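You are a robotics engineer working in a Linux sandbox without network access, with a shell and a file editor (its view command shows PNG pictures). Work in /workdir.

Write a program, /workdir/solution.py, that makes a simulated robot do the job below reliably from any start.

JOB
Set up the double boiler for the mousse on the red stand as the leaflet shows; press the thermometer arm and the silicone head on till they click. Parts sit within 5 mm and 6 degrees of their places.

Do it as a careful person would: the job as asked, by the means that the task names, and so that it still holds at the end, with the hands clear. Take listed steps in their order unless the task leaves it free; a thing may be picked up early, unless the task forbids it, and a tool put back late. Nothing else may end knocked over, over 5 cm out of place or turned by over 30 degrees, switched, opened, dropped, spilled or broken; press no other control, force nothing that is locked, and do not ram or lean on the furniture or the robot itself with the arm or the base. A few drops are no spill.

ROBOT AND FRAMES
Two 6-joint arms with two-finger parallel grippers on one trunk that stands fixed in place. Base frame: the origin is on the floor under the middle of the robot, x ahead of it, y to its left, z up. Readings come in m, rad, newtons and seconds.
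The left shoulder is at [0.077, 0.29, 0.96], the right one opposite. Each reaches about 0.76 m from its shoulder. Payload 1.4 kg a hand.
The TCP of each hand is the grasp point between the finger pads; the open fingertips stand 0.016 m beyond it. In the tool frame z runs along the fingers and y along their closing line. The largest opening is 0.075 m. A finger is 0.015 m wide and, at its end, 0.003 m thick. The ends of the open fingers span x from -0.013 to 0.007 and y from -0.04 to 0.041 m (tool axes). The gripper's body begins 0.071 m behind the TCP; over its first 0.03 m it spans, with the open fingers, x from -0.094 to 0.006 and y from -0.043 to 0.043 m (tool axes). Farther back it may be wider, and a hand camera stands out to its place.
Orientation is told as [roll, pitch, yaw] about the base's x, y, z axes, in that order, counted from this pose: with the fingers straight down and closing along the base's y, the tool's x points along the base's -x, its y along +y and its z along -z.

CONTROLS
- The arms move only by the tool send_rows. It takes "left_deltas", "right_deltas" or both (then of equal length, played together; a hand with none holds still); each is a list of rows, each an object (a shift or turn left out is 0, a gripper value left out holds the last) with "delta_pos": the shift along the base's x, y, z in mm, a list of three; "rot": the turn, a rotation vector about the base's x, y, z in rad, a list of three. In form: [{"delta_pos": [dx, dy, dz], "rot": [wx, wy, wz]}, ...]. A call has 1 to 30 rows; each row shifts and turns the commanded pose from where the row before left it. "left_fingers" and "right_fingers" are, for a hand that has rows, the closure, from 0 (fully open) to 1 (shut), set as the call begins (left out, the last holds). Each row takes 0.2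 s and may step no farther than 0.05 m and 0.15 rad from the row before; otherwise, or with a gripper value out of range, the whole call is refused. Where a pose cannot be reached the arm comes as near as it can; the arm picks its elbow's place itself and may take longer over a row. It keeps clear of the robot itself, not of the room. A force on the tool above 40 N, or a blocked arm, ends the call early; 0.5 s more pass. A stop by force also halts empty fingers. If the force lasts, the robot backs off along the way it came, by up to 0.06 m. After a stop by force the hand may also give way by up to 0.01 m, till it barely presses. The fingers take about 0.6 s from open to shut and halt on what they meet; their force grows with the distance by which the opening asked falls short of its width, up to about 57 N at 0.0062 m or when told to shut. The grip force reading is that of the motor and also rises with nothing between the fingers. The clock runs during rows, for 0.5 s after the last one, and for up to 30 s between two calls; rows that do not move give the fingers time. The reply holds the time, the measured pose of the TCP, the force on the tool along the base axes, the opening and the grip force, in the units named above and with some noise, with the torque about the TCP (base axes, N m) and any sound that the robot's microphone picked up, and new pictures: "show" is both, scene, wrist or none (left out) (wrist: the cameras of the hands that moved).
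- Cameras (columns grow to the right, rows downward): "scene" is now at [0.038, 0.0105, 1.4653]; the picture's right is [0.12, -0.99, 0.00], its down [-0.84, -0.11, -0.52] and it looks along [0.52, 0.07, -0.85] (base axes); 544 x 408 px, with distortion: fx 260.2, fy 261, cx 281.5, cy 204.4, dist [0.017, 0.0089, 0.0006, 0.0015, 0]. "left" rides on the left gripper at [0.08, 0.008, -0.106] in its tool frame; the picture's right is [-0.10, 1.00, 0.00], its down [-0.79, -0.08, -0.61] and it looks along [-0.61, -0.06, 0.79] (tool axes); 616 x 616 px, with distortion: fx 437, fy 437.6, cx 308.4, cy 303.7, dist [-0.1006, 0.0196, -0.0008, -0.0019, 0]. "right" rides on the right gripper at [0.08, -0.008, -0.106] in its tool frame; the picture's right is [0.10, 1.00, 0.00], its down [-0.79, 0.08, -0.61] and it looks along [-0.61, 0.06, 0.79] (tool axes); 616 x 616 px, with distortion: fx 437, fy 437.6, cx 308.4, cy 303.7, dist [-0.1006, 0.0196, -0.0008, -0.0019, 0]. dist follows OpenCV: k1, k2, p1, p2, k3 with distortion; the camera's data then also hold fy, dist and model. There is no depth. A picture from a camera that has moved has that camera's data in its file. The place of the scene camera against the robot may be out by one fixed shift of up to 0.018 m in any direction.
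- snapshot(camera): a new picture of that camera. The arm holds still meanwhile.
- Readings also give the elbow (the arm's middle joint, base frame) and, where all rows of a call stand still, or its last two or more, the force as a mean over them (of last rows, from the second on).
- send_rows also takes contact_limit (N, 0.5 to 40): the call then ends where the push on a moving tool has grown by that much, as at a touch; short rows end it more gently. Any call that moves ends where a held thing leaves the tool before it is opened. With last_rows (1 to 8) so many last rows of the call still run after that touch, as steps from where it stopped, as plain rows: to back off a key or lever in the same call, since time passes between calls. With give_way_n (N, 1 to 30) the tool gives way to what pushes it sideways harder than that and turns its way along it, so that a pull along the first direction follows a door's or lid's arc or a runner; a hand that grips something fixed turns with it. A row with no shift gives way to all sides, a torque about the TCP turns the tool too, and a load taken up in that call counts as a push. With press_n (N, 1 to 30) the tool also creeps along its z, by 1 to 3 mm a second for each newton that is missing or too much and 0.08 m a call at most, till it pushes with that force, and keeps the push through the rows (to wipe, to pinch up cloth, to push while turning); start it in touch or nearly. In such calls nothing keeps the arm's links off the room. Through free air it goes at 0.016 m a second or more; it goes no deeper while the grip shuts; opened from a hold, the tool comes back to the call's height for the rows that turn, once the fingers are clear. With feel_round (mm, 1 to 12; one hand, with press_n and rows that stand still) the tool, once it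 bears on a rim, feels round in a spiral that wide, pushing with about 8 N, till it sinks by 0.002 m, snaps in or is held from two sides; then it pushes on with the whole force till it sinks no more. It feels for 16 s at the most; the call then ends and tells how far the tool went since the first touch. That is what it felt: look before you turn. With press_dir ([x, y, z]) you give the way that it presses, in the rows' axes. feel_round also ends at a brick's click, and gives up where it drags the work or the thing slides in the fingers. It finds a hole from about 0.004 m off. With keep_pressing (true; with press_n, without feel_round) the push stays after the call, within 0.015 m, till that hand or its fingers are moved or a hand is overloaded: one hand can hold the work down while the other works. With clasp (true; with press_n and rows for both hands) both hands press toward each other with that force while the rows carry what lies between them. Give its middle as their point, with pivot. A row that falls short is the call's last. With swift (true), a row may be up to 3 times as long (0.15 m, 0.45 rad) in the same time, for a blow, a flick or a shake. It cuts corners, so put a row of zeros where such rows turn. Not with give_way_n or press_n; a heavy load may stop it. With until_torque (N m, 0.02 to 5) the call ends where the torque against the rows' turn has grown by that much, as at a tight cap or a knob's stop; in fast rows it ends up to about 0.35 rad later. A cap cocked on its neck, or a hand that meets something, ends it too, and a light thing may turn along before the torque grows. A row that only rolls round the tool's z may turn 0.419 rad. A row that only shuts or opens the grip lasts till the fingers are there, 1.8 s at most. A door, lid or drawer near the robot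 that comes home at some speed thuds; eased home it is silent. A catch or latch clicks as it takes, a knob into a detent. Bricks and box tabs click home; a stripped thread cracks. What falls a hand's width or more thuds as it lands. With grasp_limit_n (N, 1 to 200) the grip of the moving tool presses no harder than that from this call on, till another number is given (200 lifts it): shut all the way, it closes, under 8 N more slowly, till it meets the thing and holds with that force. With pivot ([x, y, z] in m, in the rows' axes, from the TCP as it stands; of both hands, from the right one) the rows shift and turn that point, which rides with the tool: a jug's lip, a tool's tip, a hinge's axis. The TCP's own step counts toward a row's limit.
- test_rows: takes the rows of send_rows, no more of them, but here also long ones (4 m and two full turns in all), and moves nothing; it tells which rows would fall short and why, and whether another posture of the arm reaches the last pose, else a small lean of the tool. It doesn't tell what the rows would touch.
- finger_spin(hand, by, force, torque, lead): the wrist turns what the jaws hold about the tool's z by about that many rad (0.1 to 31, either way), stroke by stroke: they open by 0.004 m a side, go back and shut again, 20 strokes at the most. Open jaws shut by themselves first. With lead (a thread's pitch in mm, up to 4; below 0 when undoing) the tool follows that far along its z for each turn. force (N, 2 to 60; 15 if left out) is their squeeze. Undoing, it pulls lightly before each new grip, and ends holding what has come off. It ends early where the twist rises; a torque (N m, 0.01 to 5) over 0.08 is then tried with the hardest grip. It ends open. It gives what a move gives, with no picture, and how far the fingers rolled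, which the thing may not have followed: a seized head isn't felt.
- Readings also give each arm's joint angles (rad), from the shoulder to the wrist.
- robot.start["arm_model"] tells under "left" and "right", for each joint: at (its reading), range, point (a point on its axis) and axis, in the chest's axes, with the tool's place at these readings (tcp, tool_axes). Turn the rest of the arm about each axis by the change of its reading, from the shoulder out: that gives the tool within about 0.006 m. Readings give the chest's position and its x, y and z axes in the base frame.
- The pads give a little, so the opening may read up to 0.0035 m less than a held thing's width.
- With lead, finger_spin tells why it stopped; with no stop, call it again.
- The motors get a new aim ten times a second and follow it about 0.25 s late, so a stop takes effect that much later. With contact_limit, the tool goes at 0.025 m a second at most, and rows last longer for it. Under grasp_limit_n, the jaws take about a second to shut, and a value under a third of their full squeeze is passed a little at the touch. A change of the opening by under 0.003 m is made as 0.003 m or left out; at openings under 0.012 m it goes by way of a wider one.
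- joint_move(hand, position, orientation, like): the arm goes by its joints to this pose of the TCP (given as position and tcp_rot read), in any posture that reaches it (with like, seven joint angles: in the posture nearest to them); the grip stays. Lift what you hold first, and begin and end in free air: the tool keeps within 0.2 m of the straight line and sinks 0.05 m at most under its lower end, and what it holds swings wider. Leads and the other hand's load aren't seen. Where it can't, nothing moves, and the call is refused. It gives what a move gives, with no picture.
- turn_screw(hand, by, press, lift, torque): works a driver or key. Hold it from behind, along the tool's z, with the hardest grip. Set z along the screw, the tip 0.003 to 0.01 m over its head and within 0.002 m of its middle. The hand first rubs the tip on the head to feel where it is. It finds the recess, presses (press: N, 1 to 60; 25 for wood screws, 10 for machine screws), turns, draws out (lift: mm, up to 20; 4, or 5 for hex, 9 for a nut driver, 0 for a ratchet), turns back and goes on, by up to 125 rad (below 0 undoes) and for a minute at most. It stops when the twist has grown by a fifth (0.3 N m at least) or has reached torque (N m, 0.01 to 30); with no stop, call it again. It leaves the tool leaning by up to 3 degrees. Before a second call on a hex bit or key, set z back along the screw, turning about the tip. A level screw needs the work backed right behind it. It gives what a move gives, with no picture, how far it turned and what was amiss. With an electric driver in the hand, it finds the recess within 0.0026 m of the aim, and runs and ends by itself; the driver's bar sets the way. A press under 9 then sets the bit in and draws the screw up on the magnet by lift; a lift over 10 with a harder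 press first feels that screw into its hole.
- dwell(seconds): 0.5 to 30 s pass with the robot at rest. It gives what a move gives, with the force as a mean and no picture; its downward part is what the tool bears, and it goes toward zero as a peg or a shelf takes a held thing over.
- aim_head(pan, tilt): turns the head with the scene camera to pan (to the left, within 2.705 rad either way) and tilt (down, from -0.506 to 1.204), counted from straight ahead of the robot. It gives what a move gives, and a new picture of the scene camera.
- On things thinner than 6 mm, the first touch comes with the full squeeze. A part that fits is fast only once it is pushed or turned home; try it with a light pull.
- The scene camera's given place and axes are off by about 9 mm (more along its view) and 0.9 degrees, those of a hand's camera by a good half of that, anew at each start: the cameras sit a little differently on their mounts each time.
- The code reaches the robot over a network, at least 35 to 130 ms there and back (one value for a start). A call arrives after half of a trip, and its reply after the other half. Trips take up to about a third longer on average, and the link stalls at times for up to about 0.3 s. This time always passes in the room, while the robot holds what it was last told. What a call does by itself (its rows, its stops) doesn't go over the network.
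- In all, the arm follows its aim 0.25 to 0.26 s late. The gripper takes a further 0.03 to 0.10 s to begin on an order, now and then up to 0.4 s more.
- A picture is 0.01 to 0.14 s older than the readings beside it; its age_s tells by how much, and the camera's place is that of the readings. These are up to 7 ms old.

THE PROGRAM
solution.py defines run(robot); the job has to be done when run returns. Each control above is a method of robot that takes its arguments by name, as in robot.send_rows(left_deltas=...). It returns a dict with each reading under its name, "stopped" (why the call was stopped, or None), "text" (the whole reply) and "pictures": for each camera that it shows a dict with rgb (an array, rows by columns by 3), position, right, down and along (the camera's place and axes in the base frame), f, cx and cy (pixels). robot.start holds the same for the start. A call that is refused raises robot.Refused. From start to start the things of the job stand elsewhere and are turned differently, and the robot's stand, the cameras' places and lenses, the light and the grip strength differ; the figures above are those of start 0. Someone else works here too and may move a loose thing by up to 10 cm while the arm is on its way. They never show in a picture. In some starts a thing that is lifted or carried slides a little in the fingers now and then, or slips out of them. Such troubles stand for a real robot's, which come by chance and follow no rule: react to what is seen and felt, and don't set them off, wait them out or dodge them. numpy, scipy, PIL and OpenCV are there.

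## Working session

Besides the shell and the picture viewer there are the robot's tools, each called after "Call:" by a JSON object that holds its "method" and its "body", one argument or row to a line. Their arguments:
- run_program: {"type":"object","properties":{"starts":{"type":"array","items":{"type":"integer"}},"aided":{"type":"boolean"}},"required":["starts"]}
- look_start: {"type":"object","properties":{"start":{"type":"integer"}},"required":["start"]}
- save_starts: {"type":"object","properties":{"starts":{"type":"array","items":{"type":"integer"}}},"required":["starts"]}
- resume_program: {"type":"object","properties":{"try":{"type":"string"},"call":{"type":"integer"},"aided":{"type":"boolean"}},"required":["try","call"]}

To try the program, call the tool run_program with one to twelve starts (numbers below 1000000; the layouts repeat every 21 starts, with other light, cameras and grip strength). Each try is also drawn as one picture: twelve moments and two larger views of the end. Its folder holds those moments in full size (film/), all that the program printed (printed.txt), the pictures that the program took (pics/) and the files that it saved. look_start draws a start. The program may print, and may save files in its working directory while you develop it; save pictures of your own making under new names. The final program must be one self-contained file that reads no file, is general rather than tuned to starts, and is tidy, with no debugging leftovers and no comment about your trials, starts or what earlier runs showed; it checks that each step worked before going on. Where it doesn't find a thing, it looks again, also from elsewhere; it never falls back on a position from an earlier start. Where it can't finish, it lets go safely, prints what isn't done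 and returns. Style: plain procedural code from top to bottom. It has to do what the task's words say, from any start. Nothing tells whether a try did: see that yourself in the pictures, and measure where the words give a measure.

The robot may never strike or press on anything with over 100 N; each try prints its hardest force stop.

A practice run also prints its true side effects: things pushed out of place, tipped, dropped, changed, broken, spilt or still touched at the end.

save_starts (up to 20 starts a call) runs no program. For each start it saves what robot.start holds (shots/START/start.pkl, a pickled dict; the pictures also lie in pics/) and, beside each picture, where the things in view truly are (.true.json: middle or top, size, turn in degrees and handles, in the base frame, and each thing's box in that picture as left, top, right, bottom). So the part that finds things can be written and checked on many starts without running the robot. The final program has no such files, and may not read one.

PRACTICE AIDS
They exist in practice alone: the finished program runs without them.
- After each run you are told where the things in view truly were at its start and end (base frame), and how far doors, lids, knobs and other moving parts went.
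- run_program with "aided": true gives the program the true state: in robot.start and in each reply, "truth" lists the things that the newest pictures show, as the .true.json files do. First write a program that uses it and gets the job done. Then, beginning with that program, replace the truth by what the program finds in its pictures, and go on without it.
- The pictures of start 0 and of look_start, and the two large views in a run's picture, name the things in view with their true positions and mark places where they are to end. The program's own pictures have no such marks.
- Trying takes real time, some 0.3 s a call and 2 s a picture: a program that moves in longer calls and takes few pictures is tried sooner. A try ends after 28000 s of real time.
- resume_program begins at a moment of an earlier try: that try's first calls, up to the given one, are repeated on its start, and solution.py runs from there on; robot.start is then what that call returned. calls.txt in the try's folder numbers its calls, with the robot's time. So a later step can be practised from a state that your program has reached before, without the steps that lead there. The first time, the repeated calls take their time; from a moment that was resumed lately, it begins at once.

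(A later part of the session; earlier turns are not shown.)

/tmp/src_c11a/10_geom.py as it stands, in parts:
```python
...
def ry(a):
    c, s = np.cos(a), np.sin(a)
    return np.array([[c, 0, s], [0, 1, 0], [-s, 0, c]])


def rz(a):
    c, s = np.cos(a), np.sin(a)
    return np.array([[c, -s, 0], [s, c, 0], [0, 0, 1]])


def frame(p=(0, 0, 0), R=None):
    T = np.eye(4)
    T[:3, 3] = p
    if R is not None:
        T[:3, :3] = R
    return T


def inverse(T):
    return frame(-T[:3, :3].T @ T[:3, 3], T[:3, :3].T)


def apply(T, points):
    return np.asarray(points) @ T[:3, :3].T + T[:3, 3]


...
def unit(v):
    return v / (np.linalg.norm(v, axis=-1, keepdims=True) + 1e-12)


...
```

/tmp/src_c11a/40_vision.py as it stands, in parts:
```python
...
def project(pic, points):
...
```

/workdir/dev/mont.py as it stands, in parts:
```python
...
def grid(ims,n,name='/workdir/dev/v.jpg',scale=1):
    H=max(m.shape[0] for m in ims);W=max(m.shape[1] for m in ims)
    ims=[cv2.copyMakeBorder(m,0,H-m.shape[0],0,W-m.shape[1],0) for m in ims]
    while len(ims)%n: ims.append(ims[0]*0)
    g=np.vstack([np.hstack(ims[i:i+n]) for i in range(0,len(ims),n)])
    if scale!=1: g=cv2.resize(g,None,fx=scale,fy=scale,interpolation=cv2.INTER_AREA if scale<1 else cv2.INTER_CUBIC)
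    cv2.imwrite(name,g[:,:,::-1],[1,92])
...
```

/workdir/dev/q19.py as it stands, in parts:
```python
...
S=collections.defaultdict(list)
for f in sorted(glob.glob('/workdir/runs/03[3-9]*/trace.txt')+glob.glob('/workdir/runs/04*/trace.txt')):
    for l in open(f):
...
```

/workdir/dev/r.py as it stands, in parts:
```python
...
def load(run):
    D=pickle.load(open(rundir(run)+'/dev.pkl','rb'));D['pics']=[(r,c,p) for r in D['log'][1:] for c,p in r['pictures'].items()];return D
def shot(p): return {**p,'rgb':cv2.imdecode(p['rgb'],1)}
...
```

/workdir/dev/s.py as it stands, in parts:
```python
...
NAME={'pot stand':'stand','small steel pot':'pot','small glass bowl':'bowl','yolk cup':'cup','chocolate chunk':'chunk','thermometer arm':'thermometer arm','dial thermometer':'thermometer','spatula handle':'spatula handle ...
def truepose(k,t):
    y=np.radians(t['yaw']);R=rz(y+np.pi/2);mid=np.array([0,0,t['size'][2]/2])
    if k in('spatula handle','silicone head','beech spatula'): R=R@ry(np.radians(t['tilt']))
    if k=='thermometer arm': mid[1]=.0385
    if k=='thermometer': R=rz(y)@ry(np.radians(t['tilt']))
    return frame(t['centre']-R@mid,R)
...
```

Call:
{"method": "run_program", "body": {
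  "starts": [124,130,131,132,133,134,135,136,137,138,145,129],
  "aided": true
}}

```text
start 124: the program ran to its end; ended at 879 s after 384 calls; force stops 0; side effects: none; picture: runs/040_start124/film.png
truly, at the start (base frame, m): pot stand middle [0.525, 0.042, 0.821], turned -89.0 degrees; small steel pot middle [0.401, 0.39, 0.776], turned -135.0 degrees; small glass bowl middle [0.666, 0.365, 0.773], turned -87.0 degrees; chocolate chunk middle [0.389, -0.113, 0.748], turned -178.0 degrees; chocolate chunk middle [0.336, -0.13, 0.748], turned -166.0 degrees; chocolate chunk middle [0.319, 0.147, 0.748], turned -149.0 degrees; yolk cup middle [0.377, 0.223, 0.761], turned 122.0 degrees; beech spatula middle [0.473, -0.338, 0.763], turned -90.0 degrees; spatula handle middle [0.477, -0.278, 0.764], turned -90.0 degrees; dial thermometer middle [0.591, -0.202, 0.808], turned -90.0 degrees; silicone head middle [0.411, -0.207, 0.765], turned -90.0 degrees; thermometer arm middle [0.503, -0.407, 0.747], turned -166.0 degrees; chocolate platter middle [0.38, 0.07, 0.744], turned -90.0 degrees; utensil rest middle [0.483, -0.27, 0.793], turned -90.0 degrees; door lever middle [0.189, 0.572, 1.021], turned to -0.0 degrees (shut 0.0, open 40.0)
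truly, at the end (base frame, m): pot stand middle [0.525, 0.042, 0.821], turned -89.0 degrees; small steel pot middle [0.524, 0.126, 0.784], turned 90.0 degrees; small glass bowl middle [0.524, 0.124, 0.815], turned -88.0 degrees; chocolate chunk middle [0.523, 0.148, 0.795], turned -179.0 degrees; chocolate chunk middle [0.504, 0.113, 0.795], turned -61.0 degrees; chocolate chunk middle [0.546, 0.114, 0.795], turned -120.0 degrees; yolk cup middle [0.485, -0.055, 0.769], turned 89.0 degrees; beech spatula middle [0.578, -0.025, 0.863], turned -92.0 degrees; spatula handle middle [0.579, -0.089, 0.837], turned -91.0 degrees; dial thermometer middle [0.524, 0.089, 0.867], turned -49.0 degrees; silicone head middle [0.579, -0.089, 0.936], turned -91.0 degrees; thermometer arm middle [0.525, 0.053, 0.897], turned -89.0 degrees; door lever middle [0.189, 0.572, 1.021], turned to -0.0 degrees (shut 0.0, open 40.0); utensil rest middle [0.483, -0.27, 0.793], turned -90.0 degrees
truly, parts that move: door lever turns from 0 (shut) to 40 (open) degrees: -0 at the start, -0 to -0 on the way, -0 at the end
the chunk 3 is not where it was
The double boiler is set up.

start 130: the program ran to its end; ended at 1013 s after 443 calls; force stops 0; side effects: none; picture: runs/040_start130/film.png
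truly, at the start (base frame, m): pot stand middle [0.48, 0.068, 0.821], turned -90.0 degrees; small steel pot middle [0.369, 0.451, 0.776], turned -39.0 degrees; small glass bowl middle [0.597, 0.413, 0.773], turned -6.0 degrees; chocolate chunk middle [0.351, -0.096, 0.748], turned 89.0 degrees; chocolate chunk middle [0.348, 0.219, 0.748], turned 3.0 degrees; chocolate chunk middle [0.321, 0.174, 0.756], turned -87.0 degrees; yolk cup middle [0.313, 0.281, 0.761], turned -93.0 degrees; beech spatula middle [0.514, -0.312, 0.763], turned -91.0 degrees; spatula handle middle [0.501, -0.254, 0.764], turned -108.0 degrees; dial thermometer middle [0.66, -0.206, 0.755], turned -74.0 degrees; silicone head middle [0.455, -0.179, 0.765], turned -91.0 degrees; thermometer arm middle [0.552, -0.182, 0.755], turned 179.0 degrees; chocolate platter middle [0.323, 0.1, 0.744], turned -90.0 degrees; utensil rest middle [0.526, -0.244, 0.793], turned -91.0 degrees; double boiler leaflet middle [0.721, 0.097, 0.873], turned -92.0 degrees
truly, at the end (base frame, m): pot stand middle [0.48, 0.068, 0.821], turned -90.0 degrees; small steel pot middle [0.48, 0.153, 0.784], turned -92.0 degrees; small glass bowl middle [0.481, 0.152, 0.815], turned -17.0 degrees; chocolate chunk middle [0.501, 0.141, 0.795], turned 148.0 degrees; chocolate chunk middle [0.481, 0.174, 0.795], turned 179.0 degrees; chocolate chunk middle [0.461, 0.14, 0.795], turned 30.0 degrees; yolk cup middle [0.438, -0.028, 0.769], turned -159.0 degrees; beech spatula middle [0.532, 0.0, 0.863], turned -92.0 degrees; spatula handle middle [0.532, -0.063, 0.837], turned -88.0 degrees; dial thermometer middle [0.481, 0.116, 0.867], turned 46.0 degrees; silicone head middle [0.532, -0.063, 0.936], turned -87.0 degrees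; thermometer arm middle [0.48, 0.08, 0.897], turned -90.0 degrees; door lever middle [0.139, 0.622, 1.021], turned to -0.0 degrees (shut 0.0, open 40.0); utensil rest middle [0.526, -0.244, 0.793], turned -91.0 degrees
truly, parts that move: door lever turns from 0 (shut) to 40 (open) degrees: -0 at the start, -0 to -0 on the way, -0 at the end
The double boiler is set up.

start 131: the program ran to its end; ended at 1011 s after 452 calls; force stops 0; side effects: none; picture: runs/040_start131/film.png
truly, at the start (base frame, m): pot stand middle [0.549, 0.037, 0.821], turned -93.0 degrees; small steel pot middle [0.41, 0.443, 0.776], turned -177.0 degrees; small glass bowl middle [0.654, 0.392, 0.773], turned -56.0 degrees; chocolate chunk middle [0.405, 0.133, 0.753], turned -11.0 degrees; chocolate chunk middle [0.385, 0.027, 0.756], turned -11.0 degrees; chocolate chunk middle [0.384, -0.12, 0.748], turned -27.0 degrees; yolk cup middle [0.435, 0.276, 0.761], turned -68.0 degrees; beech spatula middle [0.46, -0.347, 0.763], turned -91.0 degrees; spatula handle middle [0.465, -0.287, 0.764], turned -91.0 degrees; dial thermometer middle [0.602, -0.288, 0.755], turned 123.0 degrees; silicone head middle [0.4, -0.215, 0.765], turned -91.0 degrees; thermometer arm middle [0.498, -0.217, 0.755], turned 179.0 degrees; chocolate platter middle [0.366, 0.076, 0.744], turned -90.0 degrees; utensil rest middle [0.471, -0.279, 0.793], turned -91.0 degrees; door lever middle [0.189, 0.572, 1.021], turned to -0.0 degrees (shut 0.0, open 40.0)
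truly, at the end (base frame, m): pot stand middle [0.549, 0.038, 0.821], turned -93.0 degrees; small steel pot middle [0.553, 0.122, 0.784], turned 87.0 degrees; small glass bowl middle [0.552, 0.121, 0.815], turned -65.0 degrees; chocolate chunk middle [0.533, 0.11, 0.795], turned 117.0 degrees; chocolate chunk middle [0.555, 0.143, 0.795], turned -92.0 degrees; chocolate chunk middle [0.572, 0.107, 0.795], turned -35.0 degrees; yolk cup middle [0.504, -0.058, 0.769], turned -19.0 degrees; beech spatula middle [0.598, -0.033, 0.863], turned -96.0 degrees; spatula handle middle [0.595, -0.096, 0.837], turned -95.0 degrees; dial thermometer middle [0.55, 0.085, 0.867], turned 164.0 degrees; silicone head middle [0.595, -0.096, 0.936], turned -95.0 degrees; thermometer arm middle [0.549, 0.049, 0.897], turned -92.0 degrees; door lever middle [0.189, 0.572, 1.021], turned to -0.0 degrees (shut 0.0, open 40.0); utensil rest middle [0.471, -0.279, 0.793], turned -91.0 degrees
truly, parts that move: door lever turns from 0 (shut) to 40 (open) degrees: -0 at the start, -0 to -0 on the way, -0 at the end
The double boiler is set up.

start 132: the program ran to its end; ended at 1019 s after 450 calls; force stops 0; side effects: none; picture: runs/040_start132/film.png
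truly, at the start (base frame, m): pot stand middle [0.603, 0.102, 0.821], turned -92.0 degrees; small steel pot middle [0.44, 0.44, 0.776], turned 33.0 degrees; small glass bowl middle [0.694, 0.436, 0.773], turned -5.0 degrees; chocolate chunk middle [0.471, 0.248, 0.748], turned 3.0 degrees; chocolate chunk middle [0.388, -0.028, 0.748], turned -142.0 degrees; chocolate chunk middle [0.407, 0.142, 0.756], turned 172.0 degrees; yolk cup middle [0.405, 0.28, 0.761], turned -171.0 degrees; beech spatula middle [0.508, -0.284, 0.763], turned -90.0 degrees; spatula handle middle [0.512, -0.227, 0.764], turned -92.0 degrees; dial thermometer middle [0.531, -0.198, 0.808], turned 10.0 degrees; silicone head middle [0.446, -0.153, 0.765], turned -90.0 degrees; thermometer arm middle [0.741, -0.298, 0.747], turned -150.0 degrees; chocolate platter middle [0.431, 0.108, 0.744], turned -80.0 degrees; utensil rest middle [0.518, -0.216, 0.793], turned -90.0 degrees
truly, at the end (base frame, m): pot stand middle [0.603, 0.102, 0.821], turned -92.0 degrees; small steel pot middle [0.606, 0.185, 0.784], turned -92.0 degrees; small glass bowl middle [0.606, 0.184, 0.815], turned -15.0 degrees; chocolate chunk middle [0.608, 0.208, 0.795], turned 87.0 degrees; chocolate chunk middle [0.585, 0.175, 0.795], turned -63.0 degrees; chocolate chunk middle [0.625, 0.174, 0.795], turned -122.0 degrees; yolk cup middle [0.56, 0.006, 0.769], turned -122.0 degrees; beech spatula middle [0.653, 0.033, 0.863], turned -95.0 degrees; spatula handle middle [0.652, -0.032, 0.837], turned -94.0 degrees; dial thermometer middle [0.604, 0.151, 0.867], turned 143.0 degrees; silicone head middle [0.652, -0.032, 0.936], turned -94.0 degrees; thermometer arm middle [0.603, 0.113, 0.897], turned -91.0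 degrees; door lever middle [0.239, 0.622, 1.021], turned to -0.0 degrees (shut 0.0, open 40.0); utensil rest middle [0.519, -0.215, 0.793], turned -90.0 degrees
truly, parts that move: door lever turns from 0 (shut) to 40 (open) degrees: -0 at the start, -0 to -0 on the way, -0 at the end
the chunk 2 is not where it was
The double boiler is set up.

start 133: the program ran to its end; ended at 967 s after 409 calls; force stops 0; side effects: none; picture: runs/040_start133/film.png
truly, at the start (base frame, m): pot stand middle [0.477, 0.028, 0.821], turned -90.0 degrees; small steel pot middle [0.324, 0.447, 0.776], turned -74.0 degrees; small glass bowl middle [0.641, 0.381, 0.773], turned -177.0 degrees; chocolate chunk middle [0.596, 0.105, 0.748], turned -58.0 degrees; chocolate chunk middle [0.341, -0.15, 0.748], turned 165.0 degrees; chocolate chunk middle [0.297, 0.175, 0.748], turned 163.0 degrees; yolk cup middle [0.442, 0.285, 0.761], turned -14.0 degrees; beech spatula middle [0.405, -0.364, 0.763], turned -89.0 degrees; spatula handle middle [0.408, -0.303, 0.764], turned -89.0 degrees; dial thermometer middle [0.446, -0.224, 0.759], turned -66.0 degrees; silicone head middle [0.341, -0.234, 0.765], turned -89.0 degrees; thermometer arm middle [0.633, -0.23, 0.747], turned 116.0 degrees; chocolate platter middle [0.343, 0.033, 0.744], turned -91.0 degrees; utensil rest middle [0.414, -0.295, 0.793], turned -89.0 degrees; door lever middle [0.139, 0.572, 1.021], turned to -0.0 degrees (shut 0.0, open 40.0)
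truly, at the end (base frame, m): pot stand middle [0.477, 0.028, 0.821], turned -90.0 degrees; small steel pot middle [0.477, 0.112, 0.784], turned 91.0 degrees; small glass bowl middle [0.476, 0.112, 0.815], turned 108.0 degrees; chocolate chunk middle [0.456, 0.1, 0.795], turned 29.0 degrees; chocolate chunk middle [0.476, 0.134, 0.795], turned 88.0 degrees; chocolate chunk middle [0.496, 0.099, 0.795], turned -121.0 degrees; yolk cup middle [0.435, -0.069, 0.769], turned 2.0 degrees; beech spatula middle [0.528, -0.04, 0.863], turned -88.0 degrees; spatula handle middle [0.528, -0.105, 0.837], turned -88.0 degrees; dial thermometer middle [0.476, 0.076, 0.867], turned 128.0 degrees; silicone head middle [0.528, -0.105, 0.936], turned -87.0 degrees; thermometer arm middle [0.477, 0.039, 0.897], turned -90.0 degrees; door lever middle [0.139, 0.572, 1.021], turned to -0.0 degrees (shut 0.0, open 40.0); utensil rest middle [0.414, -0.295, 0.793], turned -89.0 degrees
truly, parts that move: door lever turns from 0 (shut) to 40 (open) degrees: -0 at the start, -0 to -0 on the way, -0 at the end
The double boiler is set up.

start 134: the program ran to its end; ended at 868 s after 380 calls; force stops 0; side effects: none; picture: runs/040_start134/film.png
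truly, at the start (base frame, m): pot stand middle [0.472, -0.018, 0.821], turned -92.0 degrees; small steel pot middle [0.388, 0.315, 0.776], turned -93.0 degrees; small glass bowl middle [0.665, 0.294, 0.773], turned 87.0 degrees; chocolate chunk middle [0.272, 0.29, 0.748], turned -11.0 degrees; chocolate chunk middle [0.336, -0.21, 0.748], turned 138.0 degrees; chocolate chunk middle [0.324, -0.149, 0.748], turned 14.0 degrees; yolk cup middle [0.29, 0.131, 0.761], turned -75.0 degrees; beech spatula middle [0.396, -0.471, 0.763], turned -92.0 degrees; spatula handle middle [0.403, -0.412, 0.764], turned -92.0 degrees; dial thermometer middle [0.542, -0.341, 0.755], turned 85.0 degrees; silicone head middle [0.34, -0.338, 0.765], turned -92.0 degrees; thermometer arm middle [0.438, -0.342, 0.755], turned 178.0 degrees; chocolate platter middle [0.316, -0.017, 0.744], turned -98.0 degrees; utensil rest middle [0.409, -0.404, 0.793], turned -92.0 degrees; door lever middle [0.139, 0.472, 1.021], turned to -0.0 degrees (shut 0.0, open 40.0); double boiler leaflet middle [0.691, -0.054, 0.873], turned -88.0 degrees
truly, at the end (base frame, m): pot stand middle [0.472, -0.018, 0.821], turned -92.0 degrees; small steel pot middle [0.474, 0.066, 0.784], turned 88.0 degrees; small glass bowl middle [0.473, 0.065, 0.815], turned 104.0 degrees; chocolate chunk middle [0.455, 0.055, 0.795], turned -63.0 degrees; chocolate chunk middle [0.492, 0.054, 0.795], turned 147.0 degrees; chocolate chunk middle [0.475, 0.088, 0.795], turned -2.0 degrees; yolk cup middle [0.428, -0.114, 0.769], turned -88.0 degrees; beech spatula middle [0.522, -0.087, 0.863], turned -89.0 degrees; spatula handle middle [0.52, -0.152, 0.837], turned -92.0 degrees; dial thermometer middle [0.474,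 0.029, 0.867], turned -125.0 degrees; silicone head middle [0.52, -0.152, 0.936], turned -89.0 degrees; thermometer arm middle [0.473, -0.007, 0.897], turned -92.0 degrees; door lever middle [0.139, 0.472, 1.021], turned to -0.0 degrees (shut 0.0, open 40.0); utensil rest middle [0.409, -0.404, 0.793], turned -92.0 degrees
truly, parts that move: door lever turns from 0 (shut) to 40 (open) degrees: -0 at the start, -0 to -0 on the way, -0 at the end
The double boiler is set up.

start 135: the program ran to its end; ended at 1071 s after 476 calls; force stops 0; side effects: none; picture: runs/040_start135/film.png
truly, at the start (base frame, m): pot stand middle [0.521, 0.05, 0.821], turned -91.0 degrees; small steel pot middle [0.426, 0.368, 0.776], turned -86.0 degrees; small glass bowl middle [0.605, 0.367, 0.773], turned -96.0 degrees; chocolate chunk middle [0.374, 0.1, 0.756], turned 87.0 degrees; chocolate chunk middle [0.332, 0.003, 0.752], turned -70.0 degrees; chocolate chunk middle [0.368, -0.161, 0.748], turned 168.0 degrees; yolk cup middle [0.384, 0.196, 0.761], turned -68.0 degrees; beech spatula middle [0.562, -0.37, 0.763], turned -93.0 degrees; spatula handle middle [0.569, -0.31, 0.764], turned -93.0 degrees; dial thermometer middle [0.708, -0.292, 0.755], turned -104.0 degrees; silicone head middle [0.507, -0.235, 0.765], turned -93.0 degrees; thermometer arm middle [0.386, -0.021, 0.755], turned -79.0 degrees; chocolate platter middle [0.377, 0.029, 0.744], turned -90.0 degrees; utensil rest middle [0.576, -0.302, 0.793], turned -93.0 degrees
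truly, at the end (base frame, m): pot stand middle [0.521, 0.05, 0.821], turned -91.0 degrees; small steel pot middle [0.521, 0.132, 0.784], turned 89.0 degrees; small glass bowl middle [0.521, 0.132, 0.815], turned -119.0 degrees; chocolate chunk middle [0.523, 0.155, 0.795], turned 89.0 degrees; chocolate chunk middle [0.504, 0.122, 0.795], turned 119.0 degrees; chocolate chunk middle [0.543, 0.12, 0.795], turned 148.0 degrees; yolk cup middle [0.479, -0.046, 0.769], turned -101.0 degrees; beech spatula middle [0.572, -0.019, 0.863], turned -93.0 degrees; spatula handle middle [0.571, -0.084, 0.837], turned -93.0 degrees; dial thermometer middle [0.521, 0.097, 0.867], turned 165.0 degrees; silicone head middle [0.572, -0.084, 0.936], turned -93.0 degrees; thermometer arm middle [0.521, 0.061, 0.897], turned -91.0 degrees; door lever middle [0.189, 0.572, 1.021], turned to -0.0 degrees (shut 0.0, open 40.0)
truly, parts that move: door lever turns from 0 (shut) to 40 (open) degrees: -0 at the start, -0 to -0 on the way, -0 at the end
The double boiler is set up.

start 136: the program ran to its end; ended at 980 s after 444 calls; force stops 0; side effects: none; picture: runs/040_start136/film.png
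truly, at the start (base frame, m): pot stand middle [0.565, 0.039, 0.821], turned -93.0 degrees; small steel pot middle [0.418, 0.425, 0.776], turned 176.0 degrees; small glass bowl middle [0.636, 0.412, 0.773], turned -1.0 degrees; chocolate chunk middle [0.363, -0.001, 0.753], turned -92.0 degrees; chocolate chunk middle [0.368, 0.152, 0.756], turned -16.0 degrees; chocolate chunk middle [0.343, -0.063, 0.748], turned -60.0 degrees; yolk cup middle [0.379, 0.231, 0.761], turned -67.0 degrees; beech spatula middle [0.466, -0.358, 0.763], turned -87.0 degrees; spatula handle middle [0.466, -0.298, 0.764], turned -87.0 degrees; dial thermometer middle [0.708, -0.229, 0.751], turned -131.0 degrees; silicone head middle [0.396, -0.231, 0.765], turned -87.0 degrees; thermometer arm middle [0.494, -0.225, 0.755], turned -177.0 degrees; chocolate platter middle [0.39, 0.07, 0.744], turned -80.0 degrees; utensil rest middle [0.472, -0.29, 0.793], turned -87.0 degrees
truly, at the end (base frame, m): pot stand middle [0.565, 0.039, 0.821], turned -93.0 degrees; small steel pot middle [0.569, 0.123, 0.784], turned 88.0 degrees; small glass bowl middle [0.57, 0.122, 0.815], turned -27.0 degrees; chocolate chunk middle [0.55, 0.111, 0.795], turned -63.0 degrees; chocolate chunk middle [0.571, 0.145, 0.795], turned 86.0 degrees; chocolate chunk middle [0.589, 0.109, 0.795], turned -34.0 degrees; yolk cup middle [0.519, -0.057, 0.769], turned -102.0 degrees; beech spatula middle [0.614, -0.03, 0.863], turned -90.0 degrees; spatula handle middle [0.61, -0.096, 0.837], turned -93.0 degrees; dial thermometer middle [0.566, 0.087, 0.867], turned 172.0 degrees; silicone head middle [0.61, -0.096, 0.936], turned -90.0 degrees; thermometer arm middle [0.565, 0.05, 0.897], turned -93.0 degrees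; door lever middle [0.189, 0.572, 1.021], turned to -0.0 degrees (shut 0.0, open 40.0); utensil rest middle [0.472, -0.29, 0.793], turned -87.0 degrees
truly, parts that move: door lever turns from 0 (shut) to 40 (open) degrees: -0 at the start, -0 to -0 on the way, -0 at the end; door turns from 0 (shut) to 100 (open) degrees: 0 at the start, 0 to 0 on the way, 0 at the end
the pot is not where it was
The double boiler is set up.

start 137: the program ran to its end; ended at 958 s after 406 calls; force stops 0; side effects: none; picture: runs/040_start137/film.png
truly, at the start (base frame, m): pot stand middle [0.483, -0.008, 0.821], turned -90.0 degrees; small steel pot middle [0.362, 0.345, 0.776], turned -90.0 degrees; small glass bowl middle [0.59, 0.337, 0.773], turned -142.0 degrees; chocolate chunk middle [0.356, -0.027, 0.756], turned 23.0 degrees; chocolate chunk middle [0.339, -0.153, 0.748], turned -2.0 degrees; chocolate chunk middle [0.279, 0.115, 0.748], turned 123.0 degrees; yolk cup middle [0.347, 0.161, 0.761], turned 154.0 degrees; beech spatula middle [0.458, -0.398, 0.763], turned -89.0 degrees; spatula handle middle [0.461, -0.338, 0.764], turned -89.0 degrees; dial thermometer middle [0.522, -0.223, 0.759], turned 171.0 degrees; silicone head middle [0.394, -0.268, 0.765], turned -89.0 degrees; thermometer arm middle [0.626, -0.348, 0.751], turned 107.0 degrees; chocolate platter middle [0.338, -0.027, 0.744], turned -84.0 degrees; utensil rest middle [0.467, -0.33, 0.793], turned -89.0 degrees; double boiler leaflet middle [0.727, 0.0, 0.873], turned -90.0 degrees
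truly, at the end (base frame, m): pot stand middle [0.483, -0.008, 0.821], turned -90.0 degrees; small steel pot middle [0.482, 0.076, 0.784], turned 90.0 degrees; small glass bowl middle [0.482, 0.075, 0.815], turned -156.0 degrees; chocolate chunk middle [0.463, 0.063, 0.795], turned 120.0 degrees; chocolate chunk middle [0.482, 0.097, 0.795], turned -1.0 degrees; chocolate chunk middle [0.503, 0.063, 0.795], turned -121.0 degrees; yolk cup middle [0.442, -0.106, 0.769], turned 92.0 degrees; beech spatula middle [0.535, -0.076, 0.863], turned -92.0 degrees; spatula handle middle [0.535, -0.141, 0.837], turned -89.0 degrees; dial thermometer middle [0.482, 0.039, 0.867], turned -177.0 degrees; silicone head middle [0.535, -0.141, 0.936], turned -87.0 degrees; thermometer arm middle [0.483, 0.003, 0.897], turned -90.0 degrees; door lever middle [0.139, 0.522, 1.021], turned to -0.0 degrees (shut 0.0, open 40.0); utensil rest middle [0.467, -0.33, 0.793], turned -89.0 degrees
truly, parts that move: door lever turns from 0 (shut) to 40 (open) degrees: -0 at the start, -0 to -0 on the way, -0 at the end
the thermometer arm is not where it was
The double boiler is set up.

start 138: the program ran to its end; ended at 1013 s after 438 calls; force stops 0; side effects: none; picture: runs/040_start138/film.png
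truly, at the start (base frame, m): pot stand middle [0.587, -0.017, 0.821], turned -93.0 degrees; small steel pot middle [0.455, 0.322, 0.776], turned -88.0 degrees; small glass bowl middle [0.634, 0.326, 0.773], turned -94.0 degrees; chocolate chunk middle [0.368, 0.1, 0.748], turned -164.0 degrees; chocolate chunk middle [0.464, 0.188, 0.748], turned 5.0 degrees; chocolate chunk middle [0.37, -0.003, 0.748], turned -6.0 degrees; yolk cup middle [0.445, 0.121, 0.761], turned -103.0 degrees; beech spatula middle [0.55, -0.433, 0.763], turned -93.0 degrees; spatula handle middle [0.558, -0.373, 0.764], turned -93.0 degrees; dial thermometer middle [0.69, -0.344, 0.755], turned 132.0 degrees; silicone head middle [0.496, -0.298, 0.765], turned -93.0 degrees; thermometer arm middle [0.422, -0.163, 0.752], turned 105.0 degrees; chocolate platter middle [0.423, -0.05, 0.744], turned -90.0 degrees; door lever middle [0.239, 0.472, 1.021], turned to -0.0 degrees (shut 0.0, open 40.0); utensil rest middle [0.564, -0.365, 0.793], turned -93.0 degrees
truly, at the end (base frame, m): pot stand middle [0.587, -0.017, 0.821], turned -93.0 degrees; small steel pot middle [0.592, 0.068, 0.784], turned 89.0 degrees; small glass bowl middle [0.592, 0.069, 0.815], turned -122.0 degrees; chocolate chunk middle [0.592, 0.09, 0.795], turned 176.0 degrees; chocolate chunk middle [0.57, 0.057, 0.795], turned 27.0 degrees; chocolate chunk middle [0.611, 0.054, 0.795], turned 57.0 degrees; yolk cup middle [0.54, -0.112, 0.769], turned -136.0 degrees; beech spatula middle [0.636, -0.087, 0.863], turned -95.0 degrees; spatula handle middle [0.633, -0.151, 0.837], turned -93.0 degrees; dial thermometer middle [0.59, 0.031, 0.867], turned 132.0 degrees; silicone head middle [0.633, -0.151, 0.936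], turned -90.0 degrees; thermometer arm middle [0.588, -0.006, 0.897], turned -93.0 degrees; door lever middle [0.239, 0.472, 1.021], turned to -0.0 degrees (shut 0.0, open 40.0); utensil rest middle [0.564, -0.365, 0.793], turned -93.0 degrees
truly, parts that move: door lever turns from 0 (shut) to 40 (open) degrees: -0 at the start, -0 to -0 on the way, -0 at the end; door turns from 0 (shut) to 100 (open) degrees: 0 at the start, 0 to 0 on the way, 0 at the end
the thermometer lies differently
The double boiler is set up.

start 145: the program ran to its end; ended at 909 s after 397 calls; force stops 0; side effects: none; picture: runs/040_start145/film.png
truly, at the start (base frame, m): pot stand middle [0.525, 0.042, 0.821], turned -89.0 degrees; small steel pot middle [0.401, 0.389, 0.776], turned -135.0 degrees; small glass bowl middle [0.666, 0.364, 0.773], turned -87.0 degrees; chocolate chunk middle [0.389, -0.113, 0.748], turned -178.0 degrees; chocolate chunk middle [0.336, -0.13, 0.748], turned -166.0 degrees; chocolate chunk middle [0.319, 0.147, 0.748], turned -149.0 degrees; yolk cup middle [0.377, 0.223, 0.761], turned 122.0 degrees; beech spatula middle [0.473, -0.338, 0.763], turned -90.0 degrees; spatula handle middle [0.477, -0.278, 0.764], turned -90.0 degrees; dial thermometer middle [0.591, -0.202, 0.808], turned -90.0 degrees; silicone head middle [0.411, -0.207, 0.765], turned -90.0 degrees; thermometer arm middle [0.503, -0.407, 0.747], turned -166.0 degrees; door lever middle [0.189, 0.572, 1.021], turned to -0.0 degrees (shut 0.0, open 40.0); door middle [-0.1, 0.572, 0.999], turned to 0.0 degrees (shut 0.0, open 100.0); utensil rest middle [0.483, -0.27, 0.793], turned -90.0 degrees
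truly, at the end (base frame, m): pot stand middle [0.525, 0.042, 0.821], turned -89.0 degrees; small steel pot middle [0.524, 0.127, 0.784], turned 91.0 degrees; small glass bowl middle [0.524, 0.127, 0.815], turned -93.0 degrees; chocolate chunk middle [0.523, 0.148, 0.795], turned -180.0 degrees; chocolate chunk middle [0.506, 0.113, 0.795], turned -60.0 degrees; chocolate chunk middle [0.545, 0.113, 0.795], turned -120.0 degrees; yolk cup middle [0.485, -0.055, 0.769], turned 91.0 degrees; beech spatula middle [0.578, -0.025, 0.863], turned -92.0 degrees; spatula handle middle [0.579, -0.09, 0.837], turned -87.0 degrees; dial thermometer middle [0.524, 0.09, 0.867], turned -59.0 degrees; silicone head middle [0.579, -0.09, 0.936], turned -87.0 degrees; thermometer arm middle [0.525, 0.053, 0.897], turned -89.0 degrees; door lever middle [0.189, 0.572, 1.021], turned to -0.0 degrees (shut 0.0, open 40.0); utensil rest middle [0.483, -0.27, 0.793], turned -90.0 degrees
truly, parts that move: door lever turns from 0 (shut) to 40 (open) degrees: -0 at the start, -0 to -0 on the way, -0 at the end; door turns from 0 (shut) to 100 (open) degrees: 0 at the start, 0 to 0 on the way, 0 at the end
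the thermometer arm slipped out of the fingers
The double boiler is set up.

start 129: the program ran to its end; ended at 1024 s after 465 calls; force stops 0; side effects: none; picture: runs/040_start129/film.png
truly, at the start (base frame, m): pot stand middle [0.523, 0.042, 0.821], turned -90.0 degrees; small steel pot middle [0.4, 0.393, 0.776], turned -95.0 degrees; small glass bowl middle [0.623, 0.362, 0.773], turned -90.0 degrees; chocolate chunk middle [0.398, -0.113, 0.748], turned -21.0 degrees; chocolate chunk middle [0.644, 0.126, 0.748], turned -89.0 degrees; chocolate chunk middle [0.332, 0.074, 0.753], turned 61.0 degrees; yolk cup middle [0.365, 0.211, 0.761], turned -98.0 degrees; beech spatula middle [0.506, -0.359, 0.763], turned -84.0 degrees; spatula handle middle [0.504, -0.299, 0.764], turned -84.0 degrees; dial thermometer middle [0.526, -0.239, 0.759], turned 77.0 degrees; silicone head middle [0.431, -0.235, 0.765], turned -84.0 degrees; thermometer arm middle [0.33, -0.239, 0.747], turned -88.0 degrees; door lever middle [0.189, 0.572, 1.021], turned to -0.0 degrees (shut 0.0, open 40.0); chocolate platter middle [0.373, 0.05, 0.744], turned -90.0 degrees; utensil rest middle [0.509, -0.29, 0.793], turned -84.0 degrees; door middle [-0.1, 0.572, 0.999], turned to 0.0 degrees (shut 0.0, open 100.0)
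truly, at the end (base frame, m): pot stand middle [0.523, 0.042, 0.821], turned -90.0 degrees; small steel pot middle [0.521, 0.125, 0.784], turned 90.0 degrees; small glass bowl middle [0.521, 0.123, 0.815], turned -105.0 degrees; chocolate chunk middle [0.504, 0.114, 0.795], turned 29.0 degrees; chocolate chunk middle [0.542, 0.113, 0.795], turned -122.0 degrees; chocolate chunk middle [0.523, 0.149, 0.795], turned 89.0 degrees; yolk cup middle [0.481, -0.056, 0.769], turned -128.0 degrees; beech spatula middle [0.575, -0.025, 0.863], turned -87.0 degrees; spatula handle middle [0.575, -0.09, 0.837], turned -88.0 degrees; dial thermometer middle [0.524, 0.089, 0.867], turned -174.0 degrees; silicone head middle [0.575, -0.09, 0.936], turned -88.0 degrees; thermometer arm middle [0.523, 0.053, 0.897], turned -91.0 degrees; door lever middle [0.189, 0.572, 1.021], turned to -0.0 degrees (shut 0.0, open 40.0); utensil rest middle [0.509, -0.29, 0.793], turned -84.0 degrees
truly, parts that move: door lever turns from 0 (shut) to 40 (open) degrees: -0 at the start, -0 to -0 on the way, -0 at the end; door turns from 0 (shut) to 100 (open) degrees: 0 at the start, 0 to 0 on the way, 0 at the end
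The double boiler is set up.
```

```bash
cd /workdir/dev; cat > q20.py <<'EOF'
# mean true end offsets (stand frame)
from r import *
import collections,os
np.set_printoptions(precision=1,suppress=True,linewidth=200)
PL={'pot':(0,82.5),'bowl':(0,82.5),'cup':(-40.8,-97.4),'thermometer arm':(0,10.8),'thermometer':(0,47.5),'spatula handle':(52,-132.5),'silicone head':(52,-132.5),'beech spatula':(52,-67.5)}
S=collections.defaultdict(list)
for d in sorted(glob.glob('/workdir/runs/03[69]*/dev.pkl')+glob.glob('/workdir/runs/04*/dev.pkl')):
    if 'is set up' not in open(d[:-7]+'printed.txt').read(): continue
    tr={};ch=None;lf=[]
    for e in pickle.load(open(d,'rb'))['log']:
        for t in e.get('truth') or []:
            tr[NAME.get(t['name'])]=t
            if 'leaflet' in t['name']: lf.append(t['centre'])
        c=[t['centre'] for t in e.get('truth') or [] if 'chunk' in t['name']]
        if len(c)==3: ch=c
    G=inverse(truepose('stand',tr['stand']))
    for n,p in PL.items(): S[n].append(apply(G,tr[n]['centre'])[:2]*1000-p)
    c=apply(G,ch)[:,:2]*1000-[0,82.5]
    for k,a in enumerate(np.radians([-120,120,0])):
        p=(rz(a)@[0,24,0])[:2];S['chunk%d'%k].append(min(c-p,key=np.linalg.norm))
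    S['leaflet'].append((np.array(lf[-1])-lf[0])[:2]*1000)
for n,v in S.items(): v=np.array(v);print(n,len(v),v.mean(0),v.std(0),'min',v.min(0),'max',v.max(0),'worst',np.sort(np.linalg.norm(v,axis=1))[-3:])
EOF
python3 q20.py
```

```text
pot 33 [0.2 1.3] [1.2 1. ] min [-2.  -1.5] max [4.2 2.6] worst [2.8 2.9 4.3]
bowl 33 [0.3 0.8] [1.3 1.2] min [-2.  -2.5] max [2.4 3.6] worst [2.9 3.  3.7]
cup 33 [-0.5  0.3] [0.8 0.8] min [-1.9 -0.9] max [1.2 2.3] worst [1.9 2.3 2.4]
thermometer arm 33 [0.  0.4] [0.4 0.4] min [-1.2  0.2] max [0.8 1.2] worst [1.3 1.3 1.7]
thermometer 33 [-0.2  0.3] [0.8 0.8] min [-1.5 -1.3] max [2.  1.7] worst [1.7 2.  2.1]
spatula handle 33 [-0.   0.2] [0.8 0.7] min [-1.7 -1.2] max [1.6 1.8] worst [1.7 1.7 1.8]
silicone head 33 [0.1 0.3] [0.8 0.7] min [-1.7 -0.6] max [1.6 1.8] worst [1.7 1.8 1.8]
beech spatula 33 [-0.1  0.1] [0.7 0.7] min [-2.2 -1.2] max [1.2 1.9] worst [1.6 2.  2.2]
chunk0 33 [-0.4  0.9] [1.2 1. ] min [-3.3 -1.2] max [2.5 3.2] worst [2.6 3.4 3.9]
chunk1 33 [1.5 1.4] [1.1 0.9] min [-0.5 -1.1] max [3.5 4.2] worst [3.1 3.4 5.5]
chunk2 33 [ 0.  -0.3] [0.9 0.9] min [-2.1 -1.5] max [1.6 1.6] worst [1.8 1.9 2.6]
leaflet 33 [0. 0.] [0. 0.] min [0. 0.] max [0. 0.] worst [0. 0. 0.]
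```

```bash
cd /workdir/dev; grep -H REVIEW ../runs/03[69]*/trace.txt ../runs/04*/trace.txt | sed 's/.*runs\/0//; s/\/trace.txt:\[[^]]*\] REVIEW//' | awk '{bad=0; for(i=2;i<=NF;i++){n=split($i,a,/[:\/]/); if(n==3 && (a[2]>3.2||a[3]>3)) bad=1}; if(bad) print}'; grep "PLACED chunk\|AGAIN done chunk\|PLACED pot\|PLACED bowl" ../runs/036_start81/trace.txt ../runs/036_start96/trace.txt ../runs/039_start126/trace.txt ../runs/039_start127/trace.txt | sed 's/.*runs\/0//; s/\/trace.txt//'
```

```text
36_start64 pot:1.9/2 bowl:2.1/0 nk 1:0.6/1 nk 2:3.2/1 nk 3:0.9/1 cup:0.6/1  arm:0.6/0 eter:0.7/1 ndle:0.6/1 head:0.5/4 tula:0.8/2
36_start65 pot:1.8/2 bowl:1.4/0 nk 1:0.6/1 nk 2:1.6/1 nk 3:0.7/1 cup:1.9/0  arm:1.1/4 eter:3.8/4 ndle:0.8/1 head:1.4/2 tula:2.5/3
36_start66 pot:0.9/2 bowl:1.3/0 nk 1:2.0/1 nk 2:1.0/2 nk 3:0.9/2 cup:0.5/0  arm:0.4/1 eter:1.3/1 ndle:0.5/4 head:0.6/2 tula:1.2/3
36_start67 pot:1.8/1 bowl:2.3/0 nk 1:0.4/1 nk 2:1.2/1 nk 3:0.3/1 cup:0.4/0  arm:0.8/1 eter:1.8/2 ndle:0.3/4 head:0.5/1 tula:1.0/4
39_start118 pot:4.0/2 bowl:1.6/0 nk 1:1.7/1 nk 2:2.2/3 nk 3:3.3/2 cup:1.0/0  arm:0.2/0 eter:1.3/1 ndle:1.5/2 head:1.9/1 tula:1.3/2
39_start122 pot:2.1/1 bowl:1.4/1 nk 1:1.2/1 nk 2:2.0/1 nk 3:0.7/0 cup:2.2/0  arm:0.5/1 eter:0.7/1 ndle:1.6/1 head:0.6/1 tula:0.7/4
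39_start127 pot:2.8/1 bowl:2.4/0 nk 1:0.5/1 nk 2:1.4/1 nk 3:1.9/0 cup:0.8/0  arm:0.9/0 eter:0.9/0 ndle:1.4/4 head:1.0/1 tula:0.5/2
40_start135 pot:0.7/0 bowl:1.5/0 nk 1:1.3/1 nk 2:2.3/1 nk 3:1.4/1 cup:0.8/0  arm:0.2/1 eter:1.1/1 ndle:1.0/4 head:1.2/2 tula:1.4/3
40_start136 pot:1.1/1 bowl:1.4/1 nk 1:0.9/1 nk 2:1.3/1 nk 3:1.4/1 cup:1.3/0  arm:0.4/0 eter:0.9/0 ndle:1.1/2 head:2.3/5 tula:1.3/2
36_start81:[71 t263 p30] PLACED pot [ 0.7 -1.8  1.5 -0.5 -0.2 -0.7]  
36_start81:[96 t318 p40] PLACED bowl [ 0.8 -0.6 -1.3 -0.5  0.4 -0. ]  
36_start81:[141 t409 p55] PLACED chunk 1 [ 0.   0.2 -0.3  0.1  0.9 -0.7]  
36_start81:[165 t457 p65] PLACED chunk 2 [-0.3 -0.4  1.2  0.  -0.3 -0.6]  
36_start81:[178 t486 p70] AGAIN done chunk 3 [ 86.6   9.7 -20.3] 
36_start81:[203 t531 p82] PLACED chunk 3 [ 4.3  1.2 -0.5  0.5 -0.2 -1.6]  MISSED
36_start81:[205 t535 p83] AGAIN done chunk 3 [ 0.  -0.1  0. ] [ 4.3  1.2 -0.5  0.7 -0.1 -1.6]
36_start81:[228 t574 p93] PLACED chunk 3 [ 0.5  0.7 -0.2  0.2  0.  -0.4]  
36_start96:[103 t413 p43] PLACED pot [-0.3  0.3  1.1 -0.4 -0.1 -0.7]  
36_start96:[132 t465 p55] PLACED bowl [ 0.9 -1.2 -1.3  0.5 -0.  -0. ]  
36_start96:[160 t520 p65] PLACED chunk 1 [-2.3 -2.7 -1.2 -0.8  0.4 -0.4]  
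36_start96:[189 t573 p77] PLACED chunk 2 [ 0.5 -3.3  0.3 -0.5 -0.5 -0.4]  
36_start96:[220 t620 p89] PLACED chunk 1 [-0.   0.1 -0.5  0.8  0.3 -0. ]  
36_start96:[245 t669 p99] PLACED chunk 3 [ 1.3  1.2  0.1  0.4  0.1 -0.8]  
39_start126:[73 t248 p31] PLACED pot [ 1.6 -2.3  1.6 -0.4 -0.3 -0.3]  
39_start126:[103 t302 p41] PLACED bowl [-0.1  0.6 -1.2  0.4  0.1  0. ]  
39_start126:[132 t356 p53] PLACED chunk 1 [ 5.4  1.6 -0.3  1.3 -0.2 -1.7]  MISSED
39_start126:[134 t361 p54] AGAIN done chunk 1 [-0.2  0.3  0.1] [ 5.1  1.7 -0.2  1.2 -0.2 -1.8]
39_start126:[162 t409 p64] PLACED chunk 1 [ 0.1  0.4 -0.2  0.1  0.2  0.3]  
39_start126:[195 t475 p78] PLACED chunk 2 [-0.2  0.4 -0.1 -0.2  0.5 -0.9]  
39_start126:[243 t565 p95] PLACED chunk 3 [ 0.5 -1.5 -0.4  0.2 -0.6 -0.3]  
39_start127:[72 t299 p29] PLACED pot [ 1.4 -2.5  1.7 -0.5  0.1  0.2]  
39_start127:[98 t346 p39] PLACED bowl [ 0.3  1.8 -1.7  0.4 -0.1 -0. ]  
39_start127:[133 t401 p49] PLACED chunk 1 [ 0.2  0.1 -0.5 -0.2  0.1 -0.3]  
39_start127:[166 t456 p61] PLACED chunk 2 [ 5.6 -0.1 -0.4 -0.1 -1.5 -1.3]  MISSED
39_start127:[168 t460 p62] AGAIN done chunk 2 [-0.  0.  0.] [ 5.6 -0.1 -0.4 -0.1 -1.3 -1.4]
39_start127:[192 t500 p72] PLACED chunk 2 [-1.6 -1.   0.2  0.5 -0.3 -0.7]  
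39_start127:[202 t523 p76] AGAIN done chunk 3 [ 0.2  3.6 -5.6] 
39_start127:[230 t579 p86] PLACED chunk 3 [-0.5  1.9 -0.1  0.2 -0.1 -0.4]  
```

```bash
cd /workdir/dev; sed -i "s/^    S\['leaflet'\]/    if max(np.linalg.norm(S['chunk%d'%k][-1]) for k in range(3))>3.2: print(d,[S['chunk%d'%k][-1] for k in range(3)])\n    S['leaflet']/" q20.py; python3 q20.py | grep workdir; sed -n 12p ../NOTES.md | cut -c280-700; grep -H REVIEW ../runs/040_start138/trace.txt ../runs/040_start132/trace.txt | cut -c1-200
```

```text
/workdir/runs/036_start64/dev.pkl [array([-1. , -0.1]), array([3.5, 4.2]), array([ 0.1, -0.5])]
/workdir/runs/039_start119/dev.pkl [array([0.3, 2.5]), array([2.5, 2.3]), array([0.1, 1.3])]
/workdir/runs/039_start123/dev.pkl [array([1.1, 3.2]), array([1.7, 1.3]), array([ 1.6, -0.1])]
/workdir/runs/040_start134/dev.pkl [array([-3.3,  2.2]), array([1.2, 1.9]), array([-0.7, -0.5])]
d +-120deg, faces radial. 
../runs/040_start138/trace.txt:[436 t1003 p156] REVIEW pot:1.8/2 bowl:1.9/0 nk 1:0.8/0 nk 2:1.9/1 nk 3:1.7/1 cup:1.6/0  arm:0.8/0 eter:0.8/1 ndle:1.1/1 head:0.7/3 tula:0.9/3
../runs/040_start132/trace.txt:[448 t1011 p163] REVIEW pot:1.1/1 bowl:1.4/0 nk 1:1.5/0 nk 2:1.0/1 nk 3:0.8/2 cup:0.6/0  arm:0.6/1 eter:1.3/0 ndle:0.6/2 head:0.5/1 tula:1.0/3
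```

```bash
cd /workdir/dev; cat > q21.py <<'EOF'
# best rectified views of leaflet panels
from r import *
face=frame([-.097,0,.002],ry(np.radians(30)))
C={'4':(0,-.155,.228),'top':(0,-.155,.046)};best={k:[] for k in C}
for d in sorted(glob.glob('/workdir/runs/03[89]*/dev.pkl')+glob.glob('/workdir/runs/04*/dev.pkl')):
    D=load(d.split('/')[-2].replace('_start','_'))
    for i,n,T,m in D['ev']:
        if n!='leaflet' or m<.7 or i<0: continue
        r,c,p=D['pics'][i]
        if c=='scene': continue
        pic=SimpleNamespace(dist=p['dist'],focal=np.array([p['f'],p['fy']]),centre=np.array([p['cx'],p['cy']]))
        for k,q in C.items():
            x=apply(T@face,q);u=project(pic,x)
            if x[2]>.05 and 70<u[0]<546 and 60<u[1]<235: best[k].append((np.linalg.norm(x)/abs(unit(x)@(T@face)[:3,0])**.7,d[14:26],i,T@face,p,pic));best[k]=sorted(best[k],key=lambda e:e[0])[:6]
ims=[]
for k,q in C.items():
    seen=set()
    for s,d,i,T,p,pic in best[k]:
        if (d,i) in seen or len(seen)==2: continue
        seen.add((d,i));v,u=np.mgrid[:600,:600];P=np.stack([0*u,q[1]-(u-300)/6000,q[2]-(v-300)/6000],-1)
        m=cv2.remap(shot(p)['rgb'],project(pic,apply(T,P)).astype('f4'),None,cv2.INTER_CUBIC);m=np.clip(m*(235/np.percentile(m,90)),0,255).astype('u1');ims.append(m);print(k,round(s,3),d,i)
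np.save('/tmp/panels.npy',ims);grid(ims,2)
EOF
python3 q21.py
```

```text
4 0.386 039_start120 139
4 0.387 039_start120 143
top 0.265 039_start118 121
top 0.275 039_start121 139
```

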